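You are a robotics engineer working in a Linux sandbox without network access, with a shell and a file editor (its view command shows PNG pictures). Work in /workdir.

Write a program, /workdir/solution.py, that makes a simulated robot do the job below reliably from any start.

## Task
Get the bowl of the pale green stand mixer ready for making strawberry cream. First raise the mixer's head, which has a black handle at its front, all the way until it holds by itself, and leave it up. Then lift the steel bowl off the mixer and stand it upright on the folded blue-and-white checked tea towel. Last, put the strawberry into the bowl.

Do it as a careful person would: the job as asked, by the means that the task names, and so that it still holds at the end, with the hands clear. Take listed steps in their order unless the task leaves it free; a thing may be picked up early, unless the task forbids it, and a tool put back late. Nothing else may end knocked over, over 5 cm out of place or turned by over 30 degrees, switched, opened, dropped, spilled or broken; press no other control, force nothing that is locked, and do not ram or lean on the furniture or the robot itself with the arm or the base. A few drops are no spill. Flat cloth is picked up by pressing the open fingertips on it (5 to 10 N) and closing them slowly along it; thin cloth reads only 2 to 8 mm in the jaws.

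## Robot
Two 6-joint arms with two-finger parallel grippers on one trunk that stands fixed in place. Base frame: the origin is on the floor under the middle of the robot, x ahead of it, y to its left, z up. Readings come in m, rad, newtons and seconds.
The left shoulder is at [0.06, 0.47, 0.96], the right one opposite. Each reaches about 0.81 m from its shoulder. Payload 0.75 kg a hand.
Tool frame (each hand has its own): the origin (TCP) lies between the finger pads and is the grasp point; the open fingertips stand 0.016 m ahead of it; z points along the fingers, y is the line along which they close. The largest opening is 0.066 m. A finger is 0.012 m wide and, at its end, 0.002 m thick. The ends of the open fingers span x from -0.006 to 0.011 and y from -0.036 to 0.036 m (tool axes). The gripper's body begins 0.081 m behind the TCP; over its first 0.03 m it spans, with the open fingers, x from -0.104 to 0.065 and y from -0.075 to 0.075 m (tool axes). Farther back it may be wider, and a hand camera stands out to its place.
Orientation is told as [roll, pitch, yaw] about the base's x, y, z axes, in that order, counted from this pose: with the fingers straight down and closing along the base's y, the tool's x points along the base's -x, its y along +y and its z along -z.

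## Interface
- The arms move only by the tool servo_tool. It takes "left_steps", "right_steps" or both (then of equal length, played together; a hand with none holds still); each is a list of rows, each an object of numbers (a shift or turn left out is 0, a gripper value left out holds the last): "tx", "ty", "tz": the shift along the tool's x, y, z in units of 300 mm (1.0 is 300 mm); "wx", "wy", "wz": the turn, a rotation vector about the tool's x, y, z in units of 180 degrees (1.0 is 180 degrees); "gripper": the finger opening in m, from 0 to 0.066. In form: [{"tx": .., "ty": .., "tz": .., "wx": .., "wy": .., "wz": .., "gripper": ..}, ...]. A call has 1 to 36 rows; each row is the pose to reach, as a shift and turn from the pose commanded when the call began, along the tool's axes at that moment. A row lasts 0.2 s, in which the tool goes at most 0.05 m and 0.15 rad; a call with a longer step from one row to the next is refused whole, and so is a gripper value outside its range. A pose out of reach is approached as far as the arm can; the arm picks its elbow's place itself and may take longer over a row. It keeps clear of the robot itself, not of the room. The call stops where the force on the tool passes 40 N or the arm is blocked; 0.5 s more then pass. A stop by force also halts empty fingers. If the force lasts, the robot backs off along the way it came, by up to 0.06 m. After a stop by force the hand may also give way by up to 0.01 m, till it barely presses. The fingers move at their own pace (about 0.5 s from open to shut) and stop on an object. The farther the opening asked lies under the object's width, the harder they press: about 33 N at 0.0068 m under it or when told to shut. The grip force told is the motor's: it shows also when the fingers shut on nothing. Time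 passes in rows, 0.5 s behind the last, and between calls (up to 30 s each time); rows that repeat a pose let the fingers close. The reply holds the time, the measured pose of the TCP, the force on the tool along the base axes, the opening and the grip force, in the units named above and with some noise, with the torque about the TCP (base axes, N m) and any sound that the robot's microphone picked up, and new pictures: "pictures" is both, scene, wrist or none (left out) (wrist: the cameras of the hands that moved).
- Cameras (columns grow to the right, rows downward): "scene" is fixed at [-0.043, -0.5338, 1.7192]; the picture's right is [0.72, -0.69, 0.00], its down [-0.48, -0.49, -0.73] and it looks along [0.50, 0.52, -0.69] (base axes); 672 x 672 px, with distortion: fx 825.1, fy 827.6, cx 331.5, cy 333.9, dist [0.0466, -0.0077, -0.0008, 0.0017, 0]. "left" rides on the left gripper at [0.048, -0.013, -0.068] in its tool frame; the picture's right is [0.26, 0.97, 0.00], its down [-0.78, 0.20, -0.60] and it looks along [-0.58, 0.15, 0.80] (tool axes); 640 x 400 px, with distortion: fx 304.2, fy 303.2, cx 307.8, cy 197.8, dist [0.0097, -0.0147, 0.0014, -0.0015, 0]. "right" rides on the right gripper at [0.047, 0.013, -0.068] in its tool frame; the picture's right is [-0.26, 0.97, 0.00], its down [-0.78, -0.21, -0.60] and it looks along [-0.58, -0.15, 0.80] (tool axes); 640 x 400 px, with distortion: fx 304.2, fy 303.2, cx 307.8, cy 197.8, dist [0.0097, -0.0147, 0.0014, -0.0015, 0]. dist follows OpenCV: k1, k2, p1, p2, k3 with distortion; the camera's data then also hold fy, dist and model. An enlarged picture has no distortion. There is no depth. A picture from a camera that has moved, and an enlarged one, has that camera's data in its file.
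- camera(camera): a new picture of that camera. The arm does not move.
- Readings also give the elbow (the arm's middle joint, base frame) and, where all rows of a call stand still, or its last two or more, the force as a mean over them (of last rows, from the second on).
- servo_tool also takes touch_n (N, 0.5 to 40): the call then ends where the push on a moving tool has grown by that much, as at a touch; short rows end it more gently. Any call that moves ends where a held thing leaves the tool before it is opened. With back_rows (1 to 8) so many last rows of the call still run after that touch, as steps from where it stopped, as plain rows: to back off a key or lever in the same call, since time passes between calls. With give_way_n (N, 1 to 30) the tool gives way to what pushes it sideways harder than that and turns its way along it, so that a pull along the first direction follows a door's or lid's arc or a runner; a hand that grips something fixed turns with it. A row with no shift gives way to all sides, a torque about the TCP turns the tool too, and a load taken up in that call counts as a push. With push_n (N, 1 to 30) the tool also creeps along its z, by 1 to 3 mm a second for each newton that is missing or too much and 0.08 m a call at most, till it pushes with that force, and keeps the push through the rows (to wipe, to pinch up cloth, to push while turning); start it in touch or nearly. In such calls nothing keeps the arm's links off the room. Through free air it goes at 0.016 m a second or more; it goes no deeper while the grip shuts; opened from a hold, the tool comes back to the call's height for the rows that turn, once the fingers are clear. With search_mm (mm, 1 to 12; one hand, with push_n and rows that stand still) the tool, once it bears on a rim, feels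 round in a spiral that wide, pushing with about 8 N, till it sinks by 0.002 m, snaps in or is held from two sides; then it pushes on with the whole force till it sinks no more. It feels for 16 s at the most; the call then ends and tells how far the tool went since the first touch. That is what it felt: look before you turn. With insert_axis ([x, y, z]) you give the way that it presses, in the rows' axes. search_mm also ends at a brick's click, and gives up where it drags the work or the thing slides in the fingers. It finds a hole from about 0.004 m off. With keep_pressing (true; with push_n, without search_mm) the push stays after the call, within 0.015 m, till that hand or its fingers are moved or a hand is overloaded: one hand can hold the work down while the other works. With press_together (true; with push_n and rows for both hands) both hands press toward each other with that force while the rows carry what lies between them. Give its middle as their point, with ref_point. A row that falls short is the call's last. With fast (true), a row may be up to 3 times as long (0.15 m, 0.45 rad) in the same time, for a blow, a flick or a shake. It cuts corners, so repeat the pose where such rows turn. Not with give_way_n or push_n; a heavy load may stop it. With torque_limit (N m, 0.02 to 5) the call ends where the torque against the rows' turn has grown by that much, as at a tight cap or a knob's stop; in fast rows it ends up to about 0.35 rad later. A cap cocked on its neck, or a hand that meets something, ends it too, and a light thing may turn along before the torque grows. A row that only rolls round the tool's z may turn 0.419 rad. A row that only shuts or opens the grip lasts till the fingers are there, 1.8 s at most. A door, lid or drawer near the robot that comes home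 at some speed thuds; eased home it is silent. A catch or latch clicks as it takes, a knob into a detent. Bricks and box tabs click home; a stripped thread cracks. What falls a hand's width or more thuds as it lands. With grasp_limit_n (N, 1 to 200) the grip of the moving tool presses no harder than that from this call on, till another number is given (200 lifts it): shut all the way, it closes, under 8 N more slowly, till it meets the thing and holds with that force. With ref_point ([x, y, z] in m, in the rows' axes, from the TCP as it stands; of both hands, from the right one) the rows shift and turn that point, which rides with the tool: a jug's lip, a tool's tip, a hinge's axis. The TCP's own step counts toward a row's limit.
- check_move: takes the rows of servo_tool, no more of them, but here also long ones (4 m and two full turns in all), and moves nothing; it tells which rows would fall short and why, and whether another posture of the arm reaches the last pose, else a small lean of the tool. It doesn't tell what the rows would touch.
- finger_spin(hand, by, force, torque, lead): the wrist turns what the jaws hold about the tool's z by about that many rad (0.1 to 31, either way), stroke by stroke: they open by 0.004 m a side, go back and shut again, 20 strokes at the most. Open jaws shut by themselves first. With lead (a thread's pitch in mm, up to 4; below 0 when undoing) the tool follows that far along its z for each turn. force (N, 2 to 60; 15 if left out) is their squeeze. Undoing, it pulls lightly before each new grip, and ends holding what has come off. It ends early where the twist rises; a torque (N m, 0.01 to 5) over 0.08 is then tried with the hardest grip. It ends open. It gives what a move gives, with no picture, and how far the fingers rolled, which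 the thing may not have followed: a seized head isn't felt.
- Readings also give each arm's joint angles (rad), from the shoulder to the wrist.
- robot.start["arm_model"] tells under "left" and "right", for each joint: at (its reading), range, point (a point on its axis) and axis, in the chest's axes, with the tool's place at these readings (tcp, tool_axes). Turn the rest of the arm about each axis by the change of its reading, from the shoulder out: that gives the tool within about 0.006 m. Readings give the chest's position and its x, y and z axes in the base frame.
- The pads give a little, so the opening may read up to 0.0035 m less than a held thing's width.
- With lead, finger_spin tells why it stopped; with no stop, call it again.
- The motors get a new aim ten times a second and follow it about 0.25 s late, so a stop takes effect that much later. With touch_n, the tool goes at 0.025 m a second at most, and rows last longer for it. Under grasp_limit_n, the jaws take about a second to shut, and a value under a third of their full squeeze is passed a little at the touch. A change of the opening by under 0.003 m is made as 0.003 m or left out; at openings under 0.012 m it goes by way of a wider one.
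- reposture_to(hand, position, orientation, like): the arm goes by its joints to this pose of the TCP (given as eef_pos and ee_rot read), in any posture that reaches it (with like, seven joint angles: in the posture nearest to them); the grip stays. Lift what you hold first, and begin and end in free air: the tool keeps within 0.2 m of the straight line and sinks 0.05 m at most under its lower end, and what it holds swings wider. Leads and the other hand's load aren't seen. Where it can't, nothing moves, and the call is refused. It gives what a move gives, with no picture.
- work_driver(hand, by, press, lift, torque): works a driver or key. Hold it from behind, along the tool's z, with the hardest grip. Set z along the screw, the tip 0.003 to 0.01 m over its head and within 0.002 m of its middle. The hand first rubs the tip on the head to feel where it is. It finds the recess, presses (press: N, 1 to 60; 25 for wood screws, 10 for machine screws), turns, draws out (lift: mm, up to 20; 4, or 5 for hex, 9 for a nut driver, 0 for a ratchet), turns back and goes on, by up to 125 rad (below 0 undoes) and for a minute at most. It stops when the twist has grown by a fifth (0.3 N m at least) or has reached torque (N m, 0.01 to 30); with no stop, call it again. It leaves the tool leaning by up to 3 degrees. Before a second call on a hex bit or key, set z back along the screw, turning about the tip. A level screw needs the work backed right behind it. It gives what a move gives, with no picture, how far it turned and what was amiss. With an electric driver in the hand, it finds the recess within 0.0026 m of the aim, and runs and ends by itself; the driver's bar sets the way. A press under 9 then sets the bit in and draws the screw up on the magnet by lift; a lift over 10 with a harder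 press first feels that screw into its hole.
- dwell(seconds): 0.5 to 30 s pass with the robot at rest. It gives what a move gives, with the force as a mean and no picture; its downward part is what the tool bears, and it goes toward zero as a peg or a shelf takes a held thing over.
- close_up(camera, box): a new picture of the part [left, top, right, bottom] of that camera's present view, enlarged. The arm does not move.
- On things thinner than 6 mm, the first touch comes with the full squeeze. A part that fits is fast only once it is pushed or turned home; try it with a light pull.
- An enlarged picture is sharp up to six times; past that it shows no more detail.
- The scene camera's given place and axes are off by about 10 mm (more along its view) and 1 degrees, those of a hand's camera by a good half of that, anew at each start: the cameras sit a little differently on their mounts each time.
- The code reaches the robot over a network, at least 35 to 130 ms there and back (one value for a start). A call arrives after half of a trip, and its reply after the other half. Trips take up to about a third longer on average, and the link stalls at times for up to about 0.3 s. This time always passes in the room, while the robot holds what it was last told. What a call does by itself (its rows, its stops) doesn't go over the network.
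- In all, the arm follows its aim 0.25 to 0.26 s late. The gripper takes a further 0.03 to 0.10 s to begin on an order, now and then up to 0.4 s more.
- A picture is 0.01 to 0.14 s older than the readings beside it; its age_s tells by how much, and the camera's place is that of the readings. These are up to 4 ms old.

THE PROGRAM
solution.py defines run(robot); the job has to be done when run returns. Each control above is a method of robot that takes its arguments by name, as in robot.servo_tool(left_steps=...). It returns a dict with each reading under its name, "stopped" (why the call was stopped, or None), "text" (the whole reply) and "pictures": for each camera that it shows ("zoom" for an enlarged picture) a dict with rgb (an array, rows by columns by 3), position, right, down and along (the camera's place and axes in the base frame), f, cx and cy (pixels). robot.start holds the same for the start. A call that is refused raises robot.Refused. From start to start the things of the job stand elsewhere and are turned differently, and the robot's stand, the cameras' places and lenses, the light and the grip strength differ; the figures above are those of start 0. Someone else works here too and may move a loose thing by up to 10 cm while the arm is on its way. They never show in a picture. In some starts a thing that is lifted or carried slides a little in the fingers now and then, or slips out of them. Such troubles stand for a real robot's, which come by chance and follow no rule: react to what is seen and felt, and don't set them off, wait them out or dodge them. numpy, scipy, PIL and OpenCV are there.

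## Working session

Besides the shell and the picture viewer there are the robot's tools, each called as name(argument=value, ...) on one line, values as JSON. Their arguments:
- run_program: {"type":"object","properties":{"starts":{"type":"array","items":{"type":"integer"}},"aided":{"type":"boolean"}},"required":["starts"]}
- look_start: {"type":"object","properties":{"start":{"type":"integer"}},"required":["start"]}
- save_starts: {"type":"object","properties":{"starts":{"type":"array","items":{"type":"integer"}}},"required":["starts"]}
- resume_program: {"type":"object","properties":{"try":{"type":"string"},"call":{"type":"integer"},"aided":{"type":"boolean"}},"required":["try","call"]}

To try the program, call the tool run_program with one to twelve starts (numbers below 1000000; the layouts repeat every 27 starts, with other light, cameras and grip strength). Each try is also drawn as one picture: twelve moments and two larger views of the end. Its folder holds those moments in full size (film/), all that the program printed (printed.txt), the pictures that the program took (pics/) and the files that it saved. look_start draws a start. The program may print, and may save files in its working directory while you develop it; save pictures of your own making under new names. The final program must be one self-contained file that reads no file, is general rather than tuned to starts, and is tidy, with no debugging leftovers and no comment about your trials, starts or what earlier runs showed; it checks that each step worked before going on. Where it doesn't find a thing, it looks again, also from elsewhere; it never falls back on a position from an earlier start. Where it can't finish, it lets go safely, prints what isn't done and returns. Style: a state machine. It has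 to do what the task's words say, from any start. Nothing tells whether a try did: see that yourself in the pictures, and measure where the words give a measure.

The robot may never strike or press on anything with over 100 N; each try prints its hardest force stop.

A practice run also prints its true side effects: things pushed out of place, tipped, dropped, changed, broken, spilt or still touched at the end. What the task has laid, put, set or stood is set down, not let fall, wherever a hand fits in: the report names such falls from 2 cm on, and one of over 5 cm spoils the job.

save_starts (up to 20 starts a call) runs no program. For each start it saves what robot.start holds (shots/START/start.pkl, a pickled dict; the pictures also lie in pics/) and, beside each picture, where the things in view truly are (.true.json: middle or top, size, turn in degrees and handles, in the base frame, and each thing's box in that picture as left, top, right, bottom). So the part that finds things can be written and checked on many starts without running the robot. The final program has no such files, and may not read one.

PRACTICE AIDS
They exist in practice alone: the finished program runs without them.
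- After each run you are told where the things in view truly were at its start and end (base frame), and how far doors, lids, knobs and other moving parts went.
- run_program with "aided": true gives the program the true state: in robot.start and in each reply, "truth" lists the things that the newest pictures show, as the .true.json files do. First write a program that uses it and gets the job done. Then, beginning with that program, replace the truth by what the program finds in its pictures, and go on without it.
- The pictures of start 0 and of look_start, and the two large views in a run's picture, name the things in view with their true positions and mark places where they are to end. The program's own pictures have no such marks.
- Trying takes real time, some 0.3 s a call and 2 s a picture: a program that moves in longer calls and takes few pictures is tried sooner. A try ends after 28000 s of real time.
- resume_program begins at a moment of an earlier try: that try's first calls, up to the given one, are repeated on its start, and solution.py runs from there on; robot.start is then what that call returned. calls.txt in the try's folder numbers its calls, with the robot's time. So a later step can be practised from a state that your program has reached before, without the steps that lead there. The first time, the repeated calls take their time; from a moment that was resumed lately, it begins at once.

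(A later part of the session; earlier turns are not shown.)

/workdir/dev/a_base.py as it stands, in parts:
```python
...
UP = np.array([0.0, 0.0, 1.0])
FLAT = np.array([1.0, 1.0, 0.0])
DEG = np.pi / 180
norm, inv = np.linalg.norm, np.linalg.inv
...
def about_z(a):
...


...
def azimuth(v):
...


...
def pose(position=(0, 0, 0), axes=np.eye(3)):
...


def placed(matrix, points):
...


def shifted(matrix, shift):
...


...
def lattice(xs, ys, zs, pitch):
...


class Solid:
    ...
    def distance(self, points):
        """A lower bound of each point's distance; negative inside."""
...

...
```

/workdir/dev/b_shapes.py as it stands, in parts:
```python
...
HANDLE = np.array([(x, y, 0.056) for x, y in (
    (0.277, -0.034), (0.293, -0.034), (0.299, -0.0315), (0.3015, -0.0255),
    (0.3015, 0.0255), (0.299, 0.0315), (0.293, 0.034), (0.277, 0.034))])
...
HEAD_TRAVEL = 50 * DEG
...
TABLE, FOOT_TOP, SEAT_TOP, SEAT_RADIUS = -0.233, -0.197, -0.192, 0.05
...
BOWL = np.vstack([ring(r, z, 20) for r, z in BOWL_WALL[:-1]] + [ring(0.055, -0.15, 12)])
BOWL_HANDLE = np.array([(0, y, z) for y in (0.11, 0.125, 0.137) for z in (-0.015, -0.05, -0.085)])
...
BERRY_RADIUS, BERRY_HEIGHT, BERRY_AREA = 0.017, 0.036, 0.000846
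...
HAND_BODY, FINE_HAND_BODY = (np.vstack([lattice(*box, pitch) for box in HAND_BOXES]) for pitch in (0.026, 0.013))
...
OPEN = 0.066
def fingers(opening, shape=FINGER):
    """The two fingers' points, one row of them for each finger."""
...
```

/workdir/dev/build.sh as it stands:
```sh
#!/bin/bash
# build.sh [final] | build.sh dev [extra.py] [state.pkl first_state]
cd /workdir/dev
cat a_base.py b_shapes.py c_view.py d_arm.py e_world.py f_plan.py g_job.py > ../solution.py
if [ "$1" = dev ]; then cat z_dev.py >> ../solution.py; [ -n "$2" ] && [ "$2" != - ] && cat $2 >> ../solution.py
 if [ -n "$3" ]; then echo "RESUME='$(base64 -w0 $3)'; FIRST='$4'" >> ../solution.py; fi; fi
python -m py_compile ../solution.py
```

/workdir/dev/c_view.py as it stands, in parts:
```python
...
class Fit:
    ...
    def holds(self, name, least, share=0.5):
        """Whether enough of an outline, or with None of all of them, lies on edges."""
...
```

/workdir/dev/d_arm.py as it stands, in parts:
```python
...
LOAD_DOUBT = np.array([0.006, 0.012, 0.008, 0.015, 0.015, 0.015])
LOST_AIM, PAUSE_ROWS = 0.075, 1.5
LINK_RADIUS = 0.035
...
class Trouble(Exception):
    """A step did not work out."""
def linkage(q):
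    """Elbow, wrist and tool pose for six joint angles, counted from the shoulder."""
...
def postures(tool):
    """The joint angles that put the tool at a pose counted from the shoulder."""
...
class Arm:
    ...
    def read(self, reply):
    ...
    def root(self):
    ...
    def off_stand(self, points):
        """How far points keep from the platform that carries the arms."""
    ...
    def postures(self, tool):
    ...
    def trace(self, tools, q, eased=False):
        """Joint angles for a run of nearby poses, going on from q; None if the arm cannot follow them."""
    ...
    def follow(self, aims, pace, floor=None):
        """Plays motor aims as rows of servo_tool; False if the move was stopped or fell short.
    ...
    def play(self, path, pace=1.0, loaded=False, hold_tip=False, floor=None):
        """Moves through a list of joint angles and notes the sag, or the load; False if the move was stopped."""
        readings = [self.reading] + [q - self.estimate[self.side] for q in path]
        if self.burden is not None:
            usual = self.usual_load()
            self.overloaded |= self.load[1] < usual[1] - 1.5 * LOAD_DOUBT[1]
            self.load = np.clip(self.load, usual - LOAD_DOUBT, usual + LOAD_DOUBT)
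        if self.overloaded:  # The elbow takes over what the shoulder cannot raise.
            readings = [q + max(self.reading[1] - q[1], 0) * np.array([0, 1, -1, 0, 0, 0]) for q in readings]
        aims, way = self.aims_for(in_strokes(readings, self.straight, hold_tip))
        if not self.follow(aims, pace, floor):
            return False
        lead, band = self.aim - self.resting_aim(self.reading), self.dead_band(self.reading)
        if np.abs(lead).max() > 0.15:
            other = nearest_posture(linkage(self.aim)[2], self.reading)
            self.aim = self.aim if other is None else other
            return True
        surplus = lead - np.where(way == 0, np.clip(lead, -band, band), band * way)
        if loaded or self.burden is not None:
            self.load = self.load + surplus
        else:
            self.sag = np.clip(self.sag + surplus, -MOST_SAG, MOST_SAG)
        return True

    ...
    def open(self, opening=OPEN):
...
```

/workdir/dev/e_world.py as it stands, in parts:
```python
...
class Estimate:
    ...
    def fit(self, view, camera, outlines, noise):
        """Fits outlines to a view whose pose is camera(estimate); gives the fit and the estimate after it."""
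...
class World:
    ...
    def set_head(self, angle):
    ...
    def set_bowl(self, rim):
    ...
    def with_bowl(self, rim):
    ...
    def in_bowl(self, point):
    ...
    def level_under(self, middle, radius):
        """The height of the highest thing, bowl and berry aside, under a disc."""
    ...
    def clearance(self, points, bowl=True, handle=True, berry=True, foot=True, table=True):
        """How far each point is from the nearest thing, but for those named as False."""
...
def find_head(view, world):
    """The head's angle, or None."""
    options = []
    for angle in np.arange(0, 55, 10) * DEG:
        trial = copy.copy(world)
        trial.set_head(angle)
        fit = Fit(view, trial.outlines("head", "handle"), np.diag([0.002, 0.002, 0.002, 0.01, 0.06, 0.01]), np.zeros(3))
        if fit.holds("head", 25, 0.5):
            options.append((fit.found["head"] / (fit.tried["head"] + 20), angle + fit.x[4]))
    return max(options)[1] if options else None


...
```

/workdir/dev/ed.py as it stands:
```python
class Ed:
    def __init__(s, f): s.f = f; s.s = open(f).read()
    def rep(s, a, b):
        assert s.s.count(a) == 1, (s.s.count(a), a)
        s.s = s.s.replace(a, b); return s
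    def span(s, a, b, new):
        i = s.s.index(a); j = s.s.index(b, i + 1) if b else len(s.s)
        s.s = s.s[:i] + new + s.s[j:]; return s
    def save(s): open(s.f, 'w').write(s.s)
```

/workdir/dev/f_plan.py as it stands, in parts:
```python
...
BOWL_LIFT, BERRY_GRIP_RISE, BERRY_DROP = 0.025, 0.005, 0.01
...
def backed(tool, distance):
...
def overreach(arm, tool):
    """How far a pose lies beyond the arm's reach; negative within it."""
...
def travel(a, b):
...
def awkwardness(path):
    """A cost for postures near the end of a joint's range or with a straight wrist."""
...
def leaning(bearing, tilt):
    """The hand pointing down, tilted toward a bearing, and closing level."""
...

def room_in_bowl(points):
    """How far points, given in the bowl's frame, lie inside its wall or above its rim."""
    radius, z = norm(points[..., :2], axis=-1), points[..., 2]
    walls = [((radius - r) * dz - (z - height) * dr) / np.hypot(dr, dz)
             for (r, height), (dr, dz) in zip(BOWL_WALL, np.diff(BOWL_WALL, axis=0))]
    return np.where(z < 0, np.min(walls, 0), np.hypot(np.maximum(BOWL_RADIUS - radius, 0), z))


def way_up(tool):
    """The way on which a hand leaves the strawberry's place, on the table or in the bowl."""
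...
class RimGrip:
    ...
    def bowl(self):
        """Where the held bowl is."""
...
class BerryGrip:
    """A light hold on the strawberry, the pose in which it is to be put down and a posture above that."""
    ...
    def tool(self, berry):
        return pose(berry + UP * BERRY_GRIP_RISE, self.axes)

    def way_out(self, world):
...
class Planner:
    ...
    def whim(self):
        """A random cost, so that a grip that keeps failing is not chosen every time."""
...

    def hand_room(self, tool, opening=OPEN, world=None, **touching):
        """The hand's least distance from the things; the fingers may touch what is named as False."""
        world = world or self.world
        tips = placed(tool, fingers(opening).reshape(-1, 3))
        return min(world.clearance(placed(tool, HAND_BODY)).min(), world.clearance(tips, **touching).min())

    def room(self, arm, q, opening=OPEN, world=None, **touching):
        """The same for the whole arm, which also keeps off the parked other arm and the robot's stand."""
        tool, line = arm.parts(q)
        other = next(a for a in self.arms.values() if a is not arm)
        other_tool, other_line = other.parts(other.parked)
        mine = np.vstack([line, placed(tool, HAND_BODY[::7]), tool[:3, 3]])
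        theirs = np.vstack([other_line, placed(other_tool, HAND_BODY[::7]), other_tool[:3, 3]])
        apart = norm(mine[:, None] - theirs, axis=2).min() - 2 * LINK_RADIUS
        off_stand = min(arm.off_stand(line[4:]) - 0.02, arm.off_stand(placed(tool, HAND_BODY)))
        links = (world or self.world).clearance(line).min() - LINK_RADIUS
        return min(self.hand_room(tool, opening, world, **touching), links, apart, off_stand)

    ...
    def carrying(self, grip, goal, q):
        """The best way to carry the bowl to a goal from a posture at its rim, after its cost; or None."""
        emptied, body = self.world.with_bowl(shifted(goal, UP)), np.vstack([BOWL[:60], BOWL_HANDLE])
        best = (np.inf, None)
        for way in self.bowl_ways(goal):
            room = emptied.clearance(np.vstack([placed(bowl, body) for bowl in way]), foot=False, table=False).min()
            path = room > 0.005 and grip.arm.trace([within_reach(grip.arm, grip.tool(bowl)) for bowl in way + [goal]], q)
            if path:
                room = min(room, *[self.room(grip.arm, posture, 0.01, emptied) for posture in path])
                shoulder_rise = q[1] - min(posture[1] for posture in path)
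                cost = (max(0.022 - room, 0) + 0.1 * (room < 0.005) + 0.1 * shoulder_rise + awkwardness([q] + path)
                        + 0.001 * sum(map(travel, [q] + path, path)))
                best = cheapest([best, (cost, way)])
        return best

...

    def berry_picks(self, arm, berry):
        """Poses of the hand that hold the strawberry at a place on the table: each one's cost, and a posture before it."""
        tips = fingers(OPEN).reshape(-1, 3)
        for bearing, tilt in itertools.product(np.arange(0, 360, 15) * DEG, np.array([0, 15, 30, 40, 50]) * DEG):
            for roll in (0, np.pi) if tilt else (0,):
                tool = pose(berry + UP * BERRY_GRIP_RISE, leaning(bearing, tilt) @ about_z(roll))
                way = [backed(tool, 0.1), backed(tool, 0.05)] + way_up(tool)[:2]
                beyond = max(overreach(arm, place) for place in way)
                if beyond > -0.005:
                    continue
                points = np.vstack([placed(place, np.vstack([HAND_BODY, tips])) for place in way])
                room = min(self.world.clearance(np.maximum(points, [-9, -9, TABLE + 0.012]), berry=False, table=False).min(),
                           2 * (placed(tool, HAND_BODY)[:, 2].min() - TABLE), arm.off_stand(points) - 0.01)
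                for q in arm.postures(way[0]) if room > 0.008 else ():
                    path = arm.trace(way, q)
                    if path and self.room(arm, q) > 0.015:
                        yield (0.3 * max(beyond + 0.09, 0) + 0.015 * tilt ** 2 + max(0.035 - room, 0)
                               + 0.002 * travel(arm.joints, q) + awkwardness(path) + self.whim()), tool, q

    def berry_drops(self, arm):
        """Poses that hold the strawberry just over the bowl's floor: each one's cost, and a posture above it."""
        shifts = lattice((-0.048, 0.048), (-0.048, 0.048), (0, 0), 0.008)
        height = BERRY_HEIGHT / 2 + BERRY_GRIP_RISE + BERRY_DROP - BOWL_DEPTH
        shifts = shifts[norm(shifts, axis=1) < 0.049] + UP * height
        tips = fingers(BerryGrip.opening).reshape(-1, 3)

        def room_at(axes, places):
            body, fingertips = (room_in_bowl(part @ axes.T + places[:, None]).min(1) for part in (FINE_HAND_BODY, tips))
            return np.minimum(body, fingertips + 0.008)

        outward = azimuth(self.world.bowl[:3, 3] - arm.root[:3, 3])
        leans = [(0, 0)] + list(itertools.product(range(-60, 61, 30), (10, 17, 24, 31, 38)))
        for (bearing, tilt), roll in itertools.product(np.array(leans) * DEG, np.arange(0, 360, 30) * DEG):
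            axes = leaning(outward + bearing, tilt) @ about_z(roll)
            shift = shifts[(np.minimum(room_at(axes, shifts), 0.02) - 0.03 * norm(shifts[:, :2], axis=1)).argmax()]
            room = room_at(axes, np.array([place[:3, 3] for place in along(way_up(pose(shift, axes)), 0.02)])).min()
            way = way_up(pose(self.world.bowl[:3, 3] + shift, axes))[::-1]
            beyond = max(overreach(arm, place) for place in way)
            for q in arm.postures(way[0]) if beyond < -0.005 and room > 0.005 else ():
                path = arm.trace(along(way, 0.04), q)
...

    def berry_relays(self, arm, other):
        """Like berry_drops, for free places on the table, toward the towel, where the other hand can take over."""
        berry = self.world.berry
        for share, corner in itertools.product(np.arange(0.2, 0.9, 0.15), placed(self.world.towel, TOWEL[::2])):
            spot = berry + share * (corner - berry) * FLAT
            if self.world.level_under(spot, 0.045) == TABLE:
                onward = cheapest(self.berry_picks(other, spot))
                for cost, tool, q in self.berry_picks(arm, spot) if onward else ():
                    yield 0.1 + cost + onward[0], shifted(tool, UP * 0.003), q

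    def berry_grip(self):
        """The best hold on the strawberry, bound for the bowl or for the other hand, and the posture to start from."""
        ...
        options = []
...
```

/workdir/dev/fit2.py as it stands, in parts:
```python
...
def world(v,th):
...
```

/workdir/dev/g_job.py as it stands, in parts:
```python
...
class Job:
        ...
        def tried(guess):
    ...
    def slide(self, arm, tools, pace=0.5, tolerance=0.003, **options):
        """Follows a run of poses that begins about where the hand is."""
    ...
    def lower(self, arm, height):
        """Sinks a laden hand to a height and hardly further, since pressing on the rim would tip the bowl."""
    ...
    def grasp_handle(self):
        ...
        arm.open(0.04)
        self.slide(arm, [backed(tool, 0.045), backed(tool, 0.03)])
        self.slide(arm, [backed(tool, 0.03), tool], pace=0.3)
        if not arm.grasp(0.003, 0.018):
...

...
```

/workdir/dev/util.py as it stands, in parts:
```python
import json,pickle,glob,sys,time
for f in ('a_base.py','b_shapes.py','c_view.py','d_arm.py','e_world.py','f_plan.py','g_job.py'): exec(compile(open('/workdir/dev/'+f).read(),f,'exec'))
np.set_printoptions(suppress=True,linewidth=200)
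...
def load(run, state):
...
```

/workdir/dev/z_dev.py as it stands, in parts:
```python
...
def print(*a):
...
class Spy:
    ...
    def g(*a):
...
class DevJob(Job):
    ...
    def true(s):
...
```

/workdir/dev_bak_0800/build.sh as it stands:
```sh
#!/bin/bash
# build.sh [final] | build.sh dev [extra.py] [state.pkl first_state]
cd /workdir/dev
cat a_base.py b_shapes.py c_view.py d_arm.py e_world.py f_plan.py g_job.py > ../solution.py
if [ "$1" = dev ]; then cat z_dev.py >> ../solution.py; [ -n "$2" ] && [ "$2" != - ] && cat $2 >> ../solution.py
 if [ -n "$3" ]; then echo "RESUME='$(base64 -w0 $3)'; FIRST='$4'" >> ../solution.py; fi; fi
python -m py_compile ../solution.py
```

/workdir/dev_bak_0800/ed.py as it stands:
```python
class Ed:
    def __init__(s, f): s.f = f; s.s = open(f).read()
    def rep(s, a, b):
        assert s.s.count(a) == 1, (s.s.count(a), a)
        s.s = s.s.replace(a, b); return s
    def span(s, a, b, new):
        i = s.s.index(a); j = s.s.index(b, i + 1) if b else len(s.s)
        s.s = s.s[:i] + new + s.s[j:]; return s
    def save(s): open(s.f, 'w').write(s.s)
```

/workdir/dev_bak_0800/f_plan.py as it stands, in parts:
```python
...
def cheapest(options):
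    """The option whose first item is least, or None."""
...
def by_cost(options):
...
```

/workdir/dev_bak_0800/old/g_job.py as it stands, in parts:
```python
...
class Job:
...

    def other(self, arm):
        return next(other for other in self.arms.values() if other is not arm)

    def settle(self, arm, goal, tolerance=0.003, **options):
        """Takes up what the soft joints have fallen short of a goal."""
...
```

View /tmp/a.png

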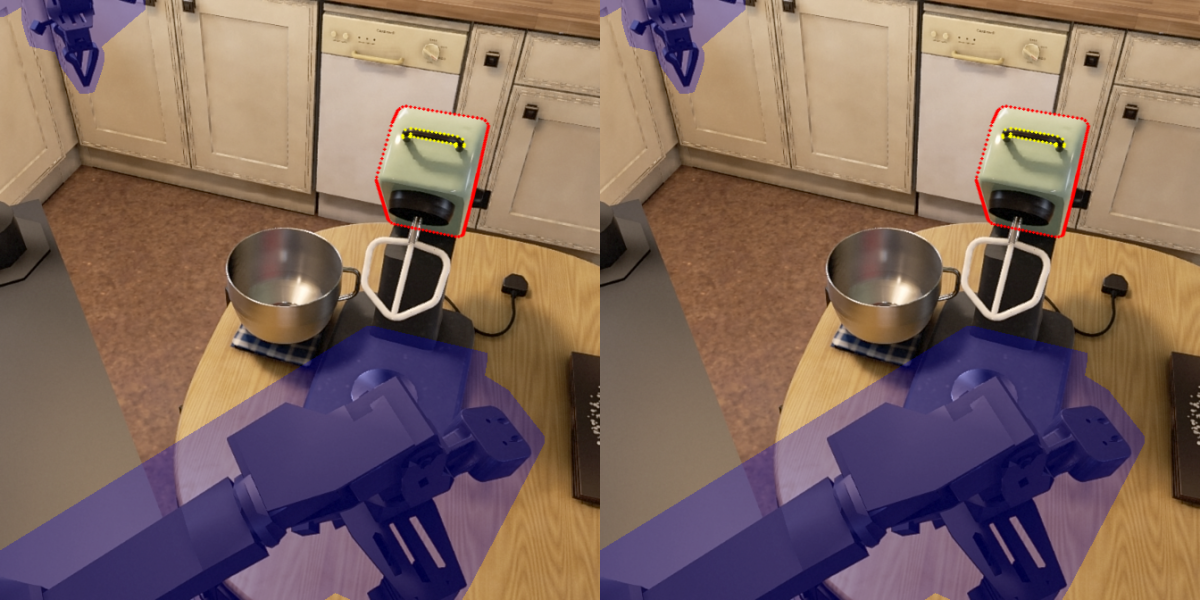

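```bash
cd /workdir/dev; python - <<'EOF'
from ed import Ed
Ed('e_world.py').rep('''        if fit.holds("head", 25, 0.5):
            options.append((fit.found["head"] / (fit.tried["head"] + 20), angle + fit.x[4]))
''','''        if fit.holds("head", 25, 0.5) and (fit.tried["handle"] < 20 or fit.holds("handle", 0, 0.35)):
            score = sum(fit.found[name] / (fit.tried[name] + 20) for name in fit.found)
            options.append((score, angle + fit.x[4]))
''').save()
e=Ed('d_arm.py')
e.rep("self.overloaded |= self.load[1] < usual[1] - 1.5 * LOAD_DOUBT[1]\n","far_out = norm(linkage(self.reading)[1][:2]) > LADEN_REACH\n            self.overloaded |= far_out or self.load[1] < usual[1] - 1.5 * LOAD_DOUBT[1]\n")
e.rep("np.array([0, 1, -1, 0, 0, 0]) for q in readings]","np.array([0, 1, -1.5, 0, 0, 0]) for q in readings]")
e.rep('''        if not self.follow(aims, pace, floor):
            return False
''','''        if not self.follow(aims, pace, floor):
            self.overloaded = self.burden is not None
            return False
''')
e.rep("LOST_AIM, PAUSE_ROWS","LADEN_REACH = 0.495\nLOST_AIM, PAUSE_ROWS").save()
Ed('g_job.py').rep("self.slide(arm, [backed(tool, 0.045), backed(tool, 0.03)])\n        self.slide(arm, [backed(tool, 0.03), tool], pace=0.3)","self.slide(arm, [backed(tool, 0.045), backed(tool, 0.03)], hold_tip=True)\n        self.slide(arm, [backed(tool, 0.03), tool], pace=0.3, hold_tip=True)").save()
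EOF
cat > t19.py <<'EOF'
from util import *
mm=lambda v:(np.asarray(v)*1e3).round().astype(int)
s=load('048_start69','098_grasp_berry'); P=s.planner; w=s.world
print(mm(w.berry), mm(w.bowl[:3,3]), azimuth(w.bowl[:3,0])/DEG, [mm(a.root[:3,3]) for a in s.arms.values()])
for a in s.arms.values(): print(a.side, len(list(P.berry_picks(a,w.berry))), len(list(P.berry_drops(a))))
s=load('048_start68','075_grasp_bowl'); P=s.planner; w=s.world
print(mm(w.bowl[:3,3])); body=np.vstack([BOWL[:60], BOWL_HANDLE])
print('room', w.with_bowl(shifted(w.bowl,UP)).clearance(placed(w.bowl,body),foot=False,table=False).min())
EOF
python t19.py; grep -h -m1 '^== find_mixer' ../runs/04[028]_start*/log.txt ../runs/03[4-9]_start*/log.txt | sed -E 's/.*strawberry//' | sort -u | tr '\n' ' '
```

```text
[ 228 -213 -215] [ 108 -212  -66] 19.70926964935894 [array([ 213, -832,  -18]), array([ 875, -164,  -18])]
left 0 63
right 13 0
[184 -19 -43]
room 0.00360990280205134
 [ 224 -214 -214]  [ 234 -163 -214]  [ 240 -188 -214]  [ 253 -221 -214]  [ 259 -208 -214]  [ 266 -168 -214]  [ 273 -214 -214]  [ 279 -177 -214]  [ 315 -187 -214]  [ 333 -204 -214]  [ 342  -85 -214]  [ 354 -120 -214]  [ 356 -119 -214]  [ 370 -136 -214]  [ 372 -157 -214]  [ 383 -160 -214]  [ 390 -206 -214]  [ 397 -215 -214]  [ 411 -166 -214]  [ 427 -233 -214]  [ 429 -153 -214]  [ 443 -212 -214]  [ 446 -189 -214] 
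```

```bash
cd /workdir/dev; python - <<'EOF'
from ed import Ed
e=Ed('f_plan.py')
e.rep("np.vstack([placed(bowl, body) for bowl in way]), foot=False","np.vstack([placed(bowl, body) for bowl in way[1:]]), foot=False")
e.rep("path = room > 0.005 and grip.arm.trace(","path = room > 0 and grip.arm.trace(")
e.span('    def berry_relays(','    def berry_grip(','''    def berry_relays(self, arm, other):
        """Like berry_drops, for free places between strawberry, towel and mixer where the other hand can take over."""
        marks = np.array([self.world.berry, self.world.towel[:3, 3], HANDLE[3]])
        xs, ys, _ = np.column_stack([marks.min(0), marks.max(0)])
        for spot in lattice(xs, ys, [TABLE + BERRY_HEIGHT / 2] * 2, 0.03):
            if self.world.level_under(spot, 0.045) == TABLE:
                onward = cheapest(self.berry_picks(other, spot))
                for cost, tool, q in self.berry_picks(arm, spot) if onward else ():
                    yield 0.1 + cost + onward[0], shifted(tool, UP * 0.003), q

''').save()
EOF
cat > t20.py <<'EOF'
from util import *
mm=lambda v:(np.asarray(v)*1e3).round().astype(int)
L=dict(A='042_start54',B='048_start82',C='048_start83',D='048_start84',E='048_start87',F='048_start69')
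for k in sys.argv[1]:
    s=load(L[k],'grasp_berry' if k!='A' else 'grasp_bowl'); P=s.planner; w=s.world; w.set_head(HEAD_TRAVEL)
    for a in s.arms.values(): a.reading=a.rest.copy()
    if k=='A': w.set_bowl(pose([0.09,-0.22,-0.066],about_z(0.3)))
    drops={a.side:len(list(P.berry_drops(a))) for a in s.arms.values()}
    print(k,mm(w.bowl[:3,3]),drops,'  x from 190 by 25')
    for y in np.arange(-0.29,0.06,0.035):
        row=''
        for x in np.arange(0.19,0.53,0.025):
            w.berry=np.array([x,y,-0.215])
            if w.level_under(w.berry,0.02)>TABLE+0.02 or w.clearance(w.berry[None],berry=False,table=False)[0]<0.018: row+='  #'; continue
            p={a.side:next(P.berry_picks(a,w.berry),None) is not None for a in s.arms.values()}
            row+='  '+('o' if any(p[n] and drops[n] for n in p) else 'r' if any(p.values()) else 'X')
        print(f'{y*1e3:5.0f}',row)
EOF
(python t20.py ABC > /tmp/o1 &  python t20.py DEF > /tmp/o2; wait); cat /tmp/o1 /tmp/o2
```

```text
A [  90 -220  -66] {'left': 185, 'right': 0}   x from 190 by 25
 -290   o  o  o  o  o  o  o  o  o  o  o  o  r  X
 -255   X  o  o  o  o  o  o  o  o  o  o  o  o  r
 -220   X  o  o  o  o  o  o  o  o  o  o  o  o  o
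 -185   X  o  o  o  o  o  o  o  o  o  o  o  o  o
 -150   X  X  X  o  o  o  o  o  o  o  o  o  o  o
 -115   #  #  #  #  #  #  r  o  o  o  o  o  r  r
  -80   #  #  #  #  #  #  r  r  r  r  r  r  r  r
  -45   #  #  #  #  #  #  r  r  r  r  r  r  r  r
  -10   #  #  #  #  #  #  r  r  r  r  r  r  r  r
   25   #  #  #  #  #  #  r  r  r  r  r  r  r  r
B [  90 -218  -66] {'left': 202, 'right': 0}   x from 190 by 25
 -290   o  o  o  o  o  o  o  o  o  o  o  o  o  o
 -255   X  o  o  o  o  o  o  o  o  o  o  o  o  o
 -220   X  X  o  o  o  o  o  o  o  o  o  o  o  o
 -185   X  X  X  X  o  o  o  o  o  o  o  o  o  r
 -150   X  X  X  o  o  o  o  o  o  o  o  o  r  r
 -115   #  #  #  #  #  #  r  o  o  o  o  r  r  r
  -80   #  #  #  #  #  #  X  r  o  r  r  r  r  r
  -45   #  #  #  #  #  #  X  X  r  r  r  r  r  r
  -10   #  #  #  #  #  #  X  X  X  X  r  r  r  r
   25   #  #  #  #  #  #  X  X  X  X  X  X  r  r
C [  85 -206  -65] {'left': 71, 'right': 0}   x from 190 by 25
 -290   o  o  o  o  o  o  o  o  o  o  r  X  X  X
 -255   o  o  o  o  o  o  o  o  o  o  r  r  r  X
 -220   X  o  o  o  o  o  o  o  o  o  r  r  r  r
 -185   X  r  o  o  o  o  o  o  o  r  r  r  r  r
 -150   X  X  X  r  o  r  r  r  r  r  r  r  r  r
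 -115   #  #  #  #  #  #  r  r  r  r  r  r  r  r
  -80   #  #  #  #  #  #  r  r  r  r  r  r  r  r
  -45   #  #  #  #  #  #  r  r  r  r  r  r  r  r
  -10   #  #  #  #  #  #  r  r  r  r  r  r  r  r
   25   #  #  #  #  #  #  r  r  r  r  r  r  r  r
D [  75 -209  -66] {'left': 164, 'right': 0}   x from 190 by 25
 -290   o  o  o  o  o  o  o  o  o  o  r  X  X  X
 -255   o  o  o  o  o  o  o  o  o  o  o  r  X  X
 -220   o  o  o  o  o  o  o  o  o  o  o  o  r  r
 -185   r  o  o  o  o  o  o  o  o  o  o  o  r  r
 -150   X  X  X  o  o  o  o  o  o  o  o  o  r  r
 -115   #  #  #  #  #  #  r  o  o  r  r  r  r  r
  -80   #  #  #  #  #  #  r  r  r  r  r  r  r  r
  -45   #  #  #  #  #  #  r  r  r  r  r  r  r  r
  -10   #  #  #  #  #  #  r  r  r  r  r  r  r  r
   25   #  #  #  #  #  #  r  r  r  r  r  r  r  r
E [  82 -225  -66] {'left': 110, 'right': 0}   x from 190 by 25
 -290   o  o  o  o  o  o  o  o  o  o  o  r  r  X
 -255   o  o  o  o  o  o  o  o  o  o  o  o  r  r
 -220   X  o  o  o  o  o  o  o  o  o  o  o  r  r
 -185   X  r  o  o  o  o  o  o  o  o  o  r  r  r
 -150   X  X  X  o  o  o  o  o  r  r  r  r  r  r
 -115   #  #  #  #  #  #  r  r  r  r  r  r  r  r
  -80   #  #  #  #  #  #  r  r  r  r  r  r  r  r
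  -45   #  #  #  #  #  #  r  r  r  r  r  r  r  r
  -10   #  #  #  #  #  #  r  r  r  r  r  r  r  r
   25   #  #  #  #  #  #  r  r  r  r  r  r  r  r
F [ 109 -212  -66] {'left': 62, 'right': 0}   x from 190 by 25
 -290   o  o  o  o  o  o  o  o  o  o  o  o  o  r
 -255   X  o  o  o  o  o  o  o  o  o  o  o  o  o
 -220   X  X  o  o  o  o  o  o  o  o  o  o  o  o
 -185   X  X  r  o  o  o  o  o  o  o  o  o  o  r
 -150   X  X  X  X  o  o  o  o  o  o  r  r  r  r
 -115   #  #  #  #  #  #  r  r  r  r  r  r  r  r
  -80   #  #  #  #  #  #  r  r  r  r  r  r  r  r
  -45   #  #  #  #  #  #  r  r  r  r  r  r  r  r
  -10   #  #  #  #  #  #  r  r  r  r  r  r  r  r
   25   #  #  #  #  #  #  r  r  r  r  r  r  r  r
```

```bash
cd /workdir/dev; cat > t21.py <<'EOF'
from util import *
mm=lambda v:(np.asarray(v)*1e3).round().astype(int)
L=dict(A='042_start54',B='048_start82',C='048_start83',D='048_start84',E='048_start87',F='048_start69')
def picks(P, arm, berry, opening, rolls, tilts):
    tips = fingers(opening).reshape(-1, 3); out=[]
    for bearing, tilt, roll in itertools.product(np.arange(0, 360, 15) * DEG, np.array(tilts) * DEG, np.array(rolls)*DEG):
        if not tilt and roll: continue
        axes=leaning(bearing, tilt) @ about_z(roll)
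        if abs(axes[2,1])>0.3: continue
        tool = pose(berry + UP * BERRY_GRIP_RISE, axes)
        way = [backed(tool, 0.1), backed(tool, 0.05)] + way_up(tool)[:2]
        if max(overreach(arm, place) for place in way) > -0.005: continue
        points = np.vstack([placed(place, np.vstack([HAND_BODY, tips])) for place in way])
        room = min(P.world.clearance(np.maximum(points, [-9, -9, TABLE + 0.012]), berry=False, table=False).min(), 2 * (placed(tool, HAND_BODY)[:, 2].min() - TABLE), arm.off_stand(points) - 0.01)
        for q in arm.postures(way[0]) if room > -0.01 else ():
            if arm.trace(way, q) and P.room(arm, q) > 0.015: out.append((round(room*1e3), arm.side[0], round(bearing/DEG), round(tilt/DEG), round(roll/DEG)))
    return out
for k in sys.argv[1]:
    s=load(L[k],'grasp_berry' if k!='A' else 'grasp_bowl'); P=s.planner; w=s.world; w.set_head(HEAD_TRAVEL)
    for a in s.arms.values(): a.reading=a.rest.copy()
    if k=='A': w.set_bowl(pose([0.09,-0.22,-0.066],about_z(0.3)))
    print(k, mm(w.bowl[:3,3]), round(azimuth(w.bowl[:3,0])/DEG))
    for b in ((234,-163),(224,-214),(215,-185),(240,-150),(200,-220),(265,-150)):
        w.berry=np.array([b[0],b[1],-215])/1e3; line=f'  {b}'
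        for opening,rolls,tilts in ((OPEN,(0,180),(0,15,30,40,50)),(0.054,(0,180),(0,15,30,40,50)),(0.054,[r+d for r in (0,180) for d in (-40,-20,0,20,40)],(0,15,30,40,50,60))):
            line+=' '+str(max([o for a in s.arms.values() for o in picks(P,a,w.berry,opening,rolls,tilts)],default=None))
        print(line)
EOF
(python t21.py ABC > /tmp/o1 &  python t21.py DEF > /tmp/o2; wait); cat /tmp/o1 /tmp/o2; for n in $(seq 0 26); do python - <<EOF
import json,numpy as np
T={x['name']:x for x in json.load(open('/workdir/shots/$n/pics/000_scene.true.json'))['things']}
a=np.radians(T['mixer bowl']['yaw']-90); R=np.array([[np.cos(a),np.sin(a)],[-np.sin(a),np.cos(a)]])
print($n, (R@(np.array(T['hulled strawberry']['centre'][:2])-T['stand mixer head']['pivot'][:2])*1e3).round().astype(int) if 'hulled strawberry' in T else None, end='; ')
EOF
done
```

```text
A [  90 -220  -66] 17
  (234, -163) (7, 'l', 135, 40, 0) (11, 'l', 135, 40, 0) (14, 'r', 135, 50, 20)
  (224, -214) (31, 'r', 180, 50, 0) (31, 'r', 180, 50, 0) (31, 'r', 180, 50, 0)
  (215, -185) (18, 'r', 165, 50, 0) (20, 'r', 165, 50, 0) (20, 'r', 165, 50, 0)
  (240, -150) (1, 'l', 120, 30, 0) (1, 'l', 120, 40, 0) (7, 'l', 120, 50, 20)
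  (200, -220) (11, 'r', 180, 50, 0) (11, 'r', 180, 50, 0) (11, 'r', 180, 50, 0)
  (265, -150) (13, 'l', 105, 40, 0) (12, 'l', 105, 30, 0) (17, 'r', 135, 15, 40)
B [  90 -218  -66] -92
  (234, -163) (0, 'l', 135, 50, 0) (-1, 'l', 135, 50, 0) (2, 'l', 165, 15, -40)
  (224, -214) (6, 'l', 150, 50, 0) (6, 'l', 150, 50, 0) (6, 'l', 150, 50, 0)
  (215, -185) (1, 'l', 135, 50, 0) (1, 'l', 135, 50, 0) (2, 'l', 135, 50, -20)
  (240, -150) (-6, 'l', 135, 40, 0) (-2, 'l', 135, 40, 0) (-1, 'l', 135, 50, 20)
  (200, -220) (0, 'l', 195, 15, 180) (1, 'l', 135, 40, 0) (4, 'l', 135, 50, -20)
  (265, -150) (12, 'l', 285, 0, 0) (12, 'l', 105, 0, 0) (17, 'l', 135, 15, 40)
C [  85 -206  -65] 44
  (234, -163) (8, 'r', 135, 30, 0) (12, 'r', 135, 30, 0) (14, 'r', 135, 50, 20)
  (224, -214) (35, 'r', 165, 50, 0) (35, 'r', 165, 50, 0) (35, 'r', 165, 50, 0)
  (215, -185) (19, 'r', 165, 40, 180) (23, 'r', 165, 50, 0) (23, 'r', 165, 50, 0)
  (240, -150) (1, 'r', 105, 40, 180) (2, 'r', 120, 40, 0) (10, 'r', 225, 15, 140)
  (200, -220) (16, 'r', 180, 50, 0) (16, 'r', 180, 50, 0) (16, 'r', 180, 50, 20)
  (265, -150) (15, 'r', 105, 30, 0) (14, 'r', 105, 0, 0) (17, 'r', 135, 15, 40)
D [  75 -209  -66] 21
  (234, -163) (11, 'r', 120, 40, 0) (13, 'r', 120, 50, 0) (19, 'r', 210, 15, 140)
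  (224, -214) (36, 'r', 180, 40, 180) (37, 'r', 180, 40, 180) (40, 'r', 165, 40, 160)
  (215, -185) (23, 'r', 150, 50, 0) (27, 'r', 150, 50, 0) (27, 'r', 150, 50, 0)
  (240, -150) (4, 'l', 105, 50, 0) (4, 'r', 120, 30, 0) (15, 'r', 225, 15, 140)
  (200, -220) (26, 'r', 180, 50, 0) (26, 'r', 180, 50, 0) (26, 'r', 180, 50, 0)
  (265, -150) (18, 'r', 105, 15, 0) (17, 'r', 90, 0, 0) (18, 'r', 105, 15, 20)
E [  82 -225  -66] 17
  (234, -163) (9, 'r', 120, 50, 0) (12, 'r', 135, 30, 0) (19, 'r', 210, 15, 140)
  (224, -214) (36, 'r', 180, 40, 180) (37, 'r', 180, 40, 180) (37, 'r', 180, 40, 180)
  (215, -185) (20, 'r', 165, 40, 180) (23, 'r', 165, 50, 0) (25, 'r', 165, 40, 160)
  (240, -150) (1, 'r', 120, 30, 0) (4, 'r', 120, 30, 0) (15, 'r', 225, 15, 140)
  (200, -220) (19, 'r', 180, 50, 0) (19, 'r', 180, 50, 0) (19, 'r', 180, 50, 0)
  (265, -150) (18, 'r', 105, 15, 0) (17, 'r', 90, 0, 0) (18, 'r', 105, 15, 20)
F [ 109 -212  -66] 20
  (234, -163) (3, 'r', 150, 40, 0) (7, 'r', 150, 50, 0) (10, 'r', 225, 30, 160)
  (224, -214) (13, 'r', 195, 50, 0) (13, 'r', 195, 50, 0) (13, 'r', 195, 50, 20)
  (215, -185) (5, 'r', 195, 30, 0) (5, 'r', 195, 40, 180) (5, 'r', 195, 40, 180)
  (240, -150) (-3, 'l', 120, 50, 0) (0, 'r', 135, 30, 0) (2, 'r', 135, 50, 20)
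  (200, -220) (2, 'r', 210, 50, 0) (2, 'r', 210, 50, 0) (2, 'r', 210, 60, 0)
  (265, -150) (4, 'r', 120, 40, 0) (3, 'r', 120, 40, 0) (15, 'r', 225, 15, 140)
0 [ 446 -189]; 1 [ 411 -166]; 2 [ 273 -214]; 3 [ 354 -120]; 4 [ 234 -163]; 5 [342 -85]; 6 [ 259 -208]; 7 [ 427 -233]; 8 [ 383 -160]; 9 [ 288 -198]; 10 [ 370 -136]; 11 [ 382 -148]; 12 [ 390 -206]; 13 [ 315 -187]; 14 [ 266 -168]; 15 [ 224 -214]; 16 [ 279 -177]; 17 [ 372 -157]; 18 [ 333 -204]; 19 [ 443 -212]; 20 [ 429 -153]; 21 [ 240 -188]; 22 [ 397 -215]; 23 [ 253 -221]; 24 [ 356 -119]; 25 [ 436 -211]; 26 [ 388 -231]; 
```

```bash
cd /workdir; python - <<'EOF'
import glob,re
n=0
for f in sorted(glob.glob('runs/0[234]*_start*/log.txt')):
    t=open(f).read()
    if not t.startswith('== find_mixer call 0') : continue
    rows=re.findall(r'^== (\w+) call (\d+).*bowl \[(.*?)\].*towel \[(.*?)\] strawberry \[(.*?)\]',t,re.M)
    if not any(r[0]=='grasp_berry' for r in rows): continue
    n+=1; last=None; out=[]
    for st,c,bw,tw,b in rows:
        b=list(map(int,b.split())); tw=list(map(int,tw.split()))
        if last and max(abs(x-y) for x,y in zip(b[:2],last[0]))>12: out.append(f'berry {last[0][:2]}->{b[:2]} by {st}@{c} after {last[2]}')
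        if last and max(abs(x-y) for x,y in zip(tw,last[1]))>12: out.append(f'TOWEL {last[1][:2]}->{tw[:2]} by {st}@{c} after {last[2]}')
        last=(b,tw,st)
        if st=='carry_berry': break
    if out: print(f[5:16],out)
print(n)
EOF
```

```text
027_start0/ ['berry [446, -189]->[415, -139] by recover@101 after grasp_berry']
032_start3/ ['berry [354, -120]->[329, -166] by recover@67 after grasp_berry', 'berry [327, -171]->[317, -190] by check_berry@69 after check_bowl']
038_start41 ['berry [266, -168]->[325, -156] by recover@147 after grasp_berry']
040_start45 ['berry [333, -204]->[404, -150] by recover@73 after grasp_berry']
042_start55 ['berry [411, -166]->[497, -143] by recover@76 after grasp_berry']
042_start61 ['berry [427, -233]->[438, -167] by recover@90 after grasp_berry']
048_start70 ['berry [279, -177]->[349, -120] by recover@86 after grasp_berry']
048_start74 ['berry [429, -153]->[498, -99] by recover@180 after grasp_berry']
52
```

```bash
cd /workdir/dev; python - <<'EOF'
from ed import Ed
e=Ed('f_plan.py')
e.rep('''def room_in_bowl(points):''','''def berry_holds():
    """The hand's orientations for picking the strawberry up, closing nearly level."""
    options = [leaning(bearing * DEG, tilt * DEG) @ about_z((flip + roll) * DEG) for bearing, tilt, flip, roll
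               in itertools.product(range(0, 360, 15), (0, 15, 30, 40, 50), (0, 180), (0, -20, 20, -40, 40))
               if tilt or not (flip or roll)]
    return [axes for axes in options if abs(axes[2, 1]) < 0.27]


def at_berry(berry, axes):
    """The hand's pose round the strawberry, a little higher if one finger is the lower."""
    return pose(berry + UP * (BERRY_GRIP_RISE + 0.015 * abs(axes[2, 1])), axes)


def room_in_bowl(points):''')
e.rep("        return pose(berry + UP * BERRY_GRIP_RISE, self.axes)\n","        return at_berry(berry, self.axes)\n")
e.span('    def berry_picks(','    def berry_drops(','''    def berry_picks(self, arm, berry, holds):
        """Poses of the hand round the strawberry at a place on the table: each one's cost, and a posture before it."""
        hand = np.vstack([HAND_BODY, *fingers(OPEN)])
        for axes in holds:
            tool = at_berry(berry, axes)
            way = [backed(tool, 0.1), backed(tool, 0.05)] + way_up(tool)[:2]
            beyond = max(overreach(arm, place) for place in way)
            starts = arm.postures(way[0]) if beyond < -0.005 else []
            if not starts:
                continue
            points = np.maximum(np.vstack([placed(place, hand) for place in way]), [-np.inf, -np.inf, TABLE + 0.012])
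            room = min(self.world.clearance(points, berry=False, table=False).min(), arm.off_stand(points) - 0.015,
                       2 * (placed(tool, HAND_BODY)[:, 2].min() - TABLE) - 0.005)
            cost = (0.3 * max(beyond + 0.09, 0) + 0.015 * np.arccos(np.clip(-axes[2, 2], -1, 1)) ** 2
                    + 0.1 * abs(axes[2, 1]) + max(0.035 - room, 0) + 3 * max(0.01 - room, 0))
            for q in starts if room > 0.002 else ():
                path = arm.trace(way, q)
                if path and self.room(arm, q) > 0.015:
                    yield cost + 0.002 * travel(arm.joints, q) + awkwardness(path) + self.whim(), tool, q

''')
e.span('    def berry_relays(',None,'''    def berry_relays(self, arm, picks):
        """Pairs of a pick and a like pose at a free place, near towel and mixer, where the other hand can take over."""
        marks = np.array([self.world.berry, self.world.towel[:3, 3], HANDLE[3]])
        xs, ys, _ = np.column_stack([marks.min(0), marks.max(0)])
        level_holds = [axes for axes in berry_holds() if abs(axes[2, 1]) < 0.01]
        picks = by_cost(picks)[:25]
        for spot in lattice(xs, ys, [TABLE + BERRY_HEIGHT / 2] * 2, 0.03):
            if self.world.level_under(spot, 0.045) == TABLE and self.world.bowl_hull.distance(spot) > 0.05:
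                onward = cheapest(self.berry_picks(self.other(arm), spot, level_holds))
                for pick in picks if onward else ():
                    for cost, tool, q in self.berry_picks(arm, spot, [pick[1][:3, :3]]):
                        yield pick, (0.1 + cost + onward[0], shifted(tool, UP * 0.003), q)

    def berry_grip(self):
        """The best hold on the strawberry, bound for the bowl or for the other hand, and the posture to start from."""
        picks = {arm: list(self.berry_picks(arm, self.world.berry, berry_holds())) for arm in self.arms.values()}
        drops = {arm: list(self.berry_drops(arm)) for arm in self.arms.values()}
        options = []
        for arm, other in itertools.permutations(self.arms.values()):
            pairs = itertools.product(by_cost(picks[arm])[:100], drops[arm])
            if picks[arm] and drops[other] and not (drops[arm] or picks[other]):
                pairs = self.berry_relays(arm, picks[arm])
            options += [(pick_cost + drop_cost + 0.002 * travel(q, above), arm, tool, q, goal, above)
                        for (pick_cost, tool, q), (drop_cost, goal, above) in pairs]
        if not options:
            raise Trouble("no hand can take the strawberry to the bowl")
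        _, arm, tool, q, goal, above = cheapest(options)
        return BerryGrip(arm, tool[:3, :3], goal, above), q
''')
e.rep("        other = next(a for a in self.arms.values() if a is not arm)\n","        other = self.other(arm)\n")
e.rep("    def hand_room(self, tool,","""    def other(self, arm):
        return next(other for other in self.arms.values() if other is not arm)

    def hand_room(self, tool,""")
e.save()
EOF
cat > t22.py <<'EOF'
from util import *
mm=lambda v:(np.asarray(v)*1e3).round().astype(int)
L=dict(A='042_start54',B='048_start82',C='048_start83',D='048_start84',E='048_start87',F='048_start69')
B=dict(A=[(446,-189),(234,-163),(480,-100)],B=[(411,-166),(427,-233),(497,-143)],C=[(273,-214),(390,-206),(315,-187),(450,-150)],D=[(234,-163),(342,-85),(354,-120),(240,-188),(443,-212),(253,-221),(510,-180)],E=[(259,-208),(370,-136)],F=[(224,-214),(266,-168),(356,-119),(429,-153),(498,-99),(388,-231)])
for k in sys.argv[1]:
    s=load(L[k],'grasp_berry' if k!='A' else 'grasp_bowl'); P=s.planner; w=s.world; w.set_head(HEAD_TRAVEL)
    for a in s.arms.values(): a.reading=a.rest.copy()
    if k=='A': w.set_bowl(pose([0.09,-0.22,-0.066],about_z(0.3)))
    if k=='D': w.set_bowl(pose([0.09,-0.22,-0.066],about_z(0.3)))
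    for b in B[k]:
        w.berry=np.array([b[0],b[1],-215])/1e3; line=f'{k} {b}'
        for n in range(2):
            t=time.time()
            try: g,q=P.berry_grip()
            except Trouble as x: line+=' NONE'; break
            line+=f' | {g.arm.side[0]} tilt {np.arccos(-g.axes[2,2])/DEG:.0f} slant {g.axes[2,1]:.2f} room {P.hand_room(g.tool(w.berry),berry=False,table=False)*1e3:.0f} to {mm(g.goal[:3,3])} {time.time()-t:.1f}s'
            if w.in_bowl(g.goal[:3,3]): break
            w.berry=g.goal[:3,3]*FLAT+UP*-0.215
        print(line)
EOF
(python t22.py ABCE > /tmp/o1 2>&1 &  python t22.py DF > /tmp/o2 2>&1; wait); cat /tmp/o1 /tmp/o2
```

```text
A (446, -189) | l tilt 40 slant 0.00 room 34 to [  82 -188 -173] 10.4s
A (234, -163) | l tilt 40 slant 0.00 room 7 to [  82 -188 -173] 8.7s
A (480, -100) | r tilt 0 slant 0.00 room 58 to [ 424 -223 -207] 20.1s | l tilt 30 slant 0.00 room 50 to [  82 -188 -173] 10.5s
B (411, -166) | l tilt 40 slant 0.00 room 34 to [  90 -186 -173] 9.5s
B (427, -233) | l tilt 40 slant 0.00 room 34 to [ 106 -186 -173] 10.0s
B (497, -143) | r tilt 30 slant -0.00 room 50 to [ 379 -221 -207] 18.4s | l tilt 30 slant 0.00 room 50 to [  90 -186 -173] 11.0s
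C (273, -214) | l tilt 40 slant 0.00 room 34 to [  85 -174 -172] 10.6s
C (390, -206) | l tilt 40 slant 0.00 room 34 to [  85 -174 -172] 10.5s
C (315, -187) | l tilt 40 slant -0.00 room 34 to [  85 -174 -172] 10.6s
C (450, -150) | r tilt 0 slant 0.00 room 58 to [ 337 -221 -207] 13.7s | l tilt 40 slant 0.00 room 34 to [  85 -174 -172] 10.0s
E (259, -208) | l tilt 40 slant 0.00 room 34 to [  58 -193 -173] 9.7s
E (370, -136) | r tilt 0 slant 0.00 room 45 to [ 341 -220 -207] 13.4s | l tilt 40 slant -0.00 room 34 to [  58 -193 -173] 10.3s
D (234, -163) | l tilt 40 slant 0.00 room 7 to [  74 -196 -173] 8.9s
D (342, -85) | r tilt 0 slant 0.00 room 24 to [ 342 -219 -207] 12.5s | l tilt 30 slant 0.00 room 50 to [  82 -188 -173] 10.6s
D (354, -120) | l tilt 40 slant -0.00 room 12 to [  82 -188 -173] 10.0s
D (240, -188) | l tilt 50 slant 0.00 room 18 to [  74 -196 -173] 9.5s
D (443, -212) | l tilt 50 slant 0.00 room 18 to [ 106 -188 -173] 9.9s
D (253, -221) | l tilt 40 slant 0.00 room 31 to [  66 -188 -173] 9.5s
D (510, -180) | r tilt 30 slant 0.00 room 50 to [ 396 -219 -207] 16.9s | l tilt 40 slant 0.00 room 24 to [  74 -196 -173] 10.9s
F (224, -214) | l tilt 50 slant -0.00 room 8 to [ 101 -180 -173] 8.7s
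F (266, -168) | l tilt 50 slant 0.00 room 15 to [ 101 -180 -173] 9.1s
F (356, -119) | r tilt 15 slant -0.00 room 42 to [ 356 -218 -207] 13.2s | l tilt 40 slant 0.00 room 34 to [ 125 -180 -173] 10.6s
F (429, -153) | l tilt 50 slant -0.00 room 18 to [ 101 -180 -173] 9.8s
F (498, -99) | r tilt 0 slant 0.00 room 58 to [ 383 -218 -207] 15.5s | l tilt 40 slant -0.00 room 34 to [ 101 -172 -173] 10.3s
F (388, -231) | l tilt 30 slant -0.00 room 50 to [ 101 -172 -173] 10.1s
```

```bash
cd /workdir/dev; echo "STOP_AT='check_berry'" > x16.py; ./build.sh dev x16.py ../runs/048_start68/state_050_carry_bowl.pkl carry_bowl
```

```text
(no output)
```

resume_program(try="048_start68", call=50, aided=true)

```text
start 68: the program ran to its end; ended at 320 s after 81 calls; force stops 0; side effects: none; picture: runs/051_start68/film.png
truly, at the start (base frame, m): stand mixer head middle [0.708, -0.056, 1.036], turned to -0.0 degrees (shut 0.0, open 50.0); mixer bowl middle [0.663, -0.126, 0.866], turned -45.0 degrees; folded tea towel middle [0.58, 0.127, 0.758], turned -45.0 degrees; hulled strawberry middle [0.489, -0.037, 0.768], turned 125.0 degrees
truly, at the end (base frame, m): stand mixer head middle [0.767, 0.004, 1.111], turned to 49.7 degrees (shut 0.0, open 50.0); mixer bowl middle [0.6, 0.121, 0.842], turned -22.0 degrees; folded tea towel middle [0.58, 0.127, 0.758], turned -45.0 degrees; hulled strawberry middle [0.489, -0.037, 0.768], turned 125.0 degrees; stand mixer beater middle [0.648, -0.116, 1.073], turned to 16.0 degrees (shut 0.0, open 180.0); stand mixer middle [0.7, -0.064, 0.862], turned -45.0 degrees
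truly, parts that move: stand mixer head turns from 0 (shut) to 50 (open) degrees: -0 at the start, -0 to 49.7 on the way, 49.7 at the end; stand mixer beater turns from 0 (shut) to 180 (open) degrees: 0 at the start, 0 to 16 on the way, 16 at the end
```

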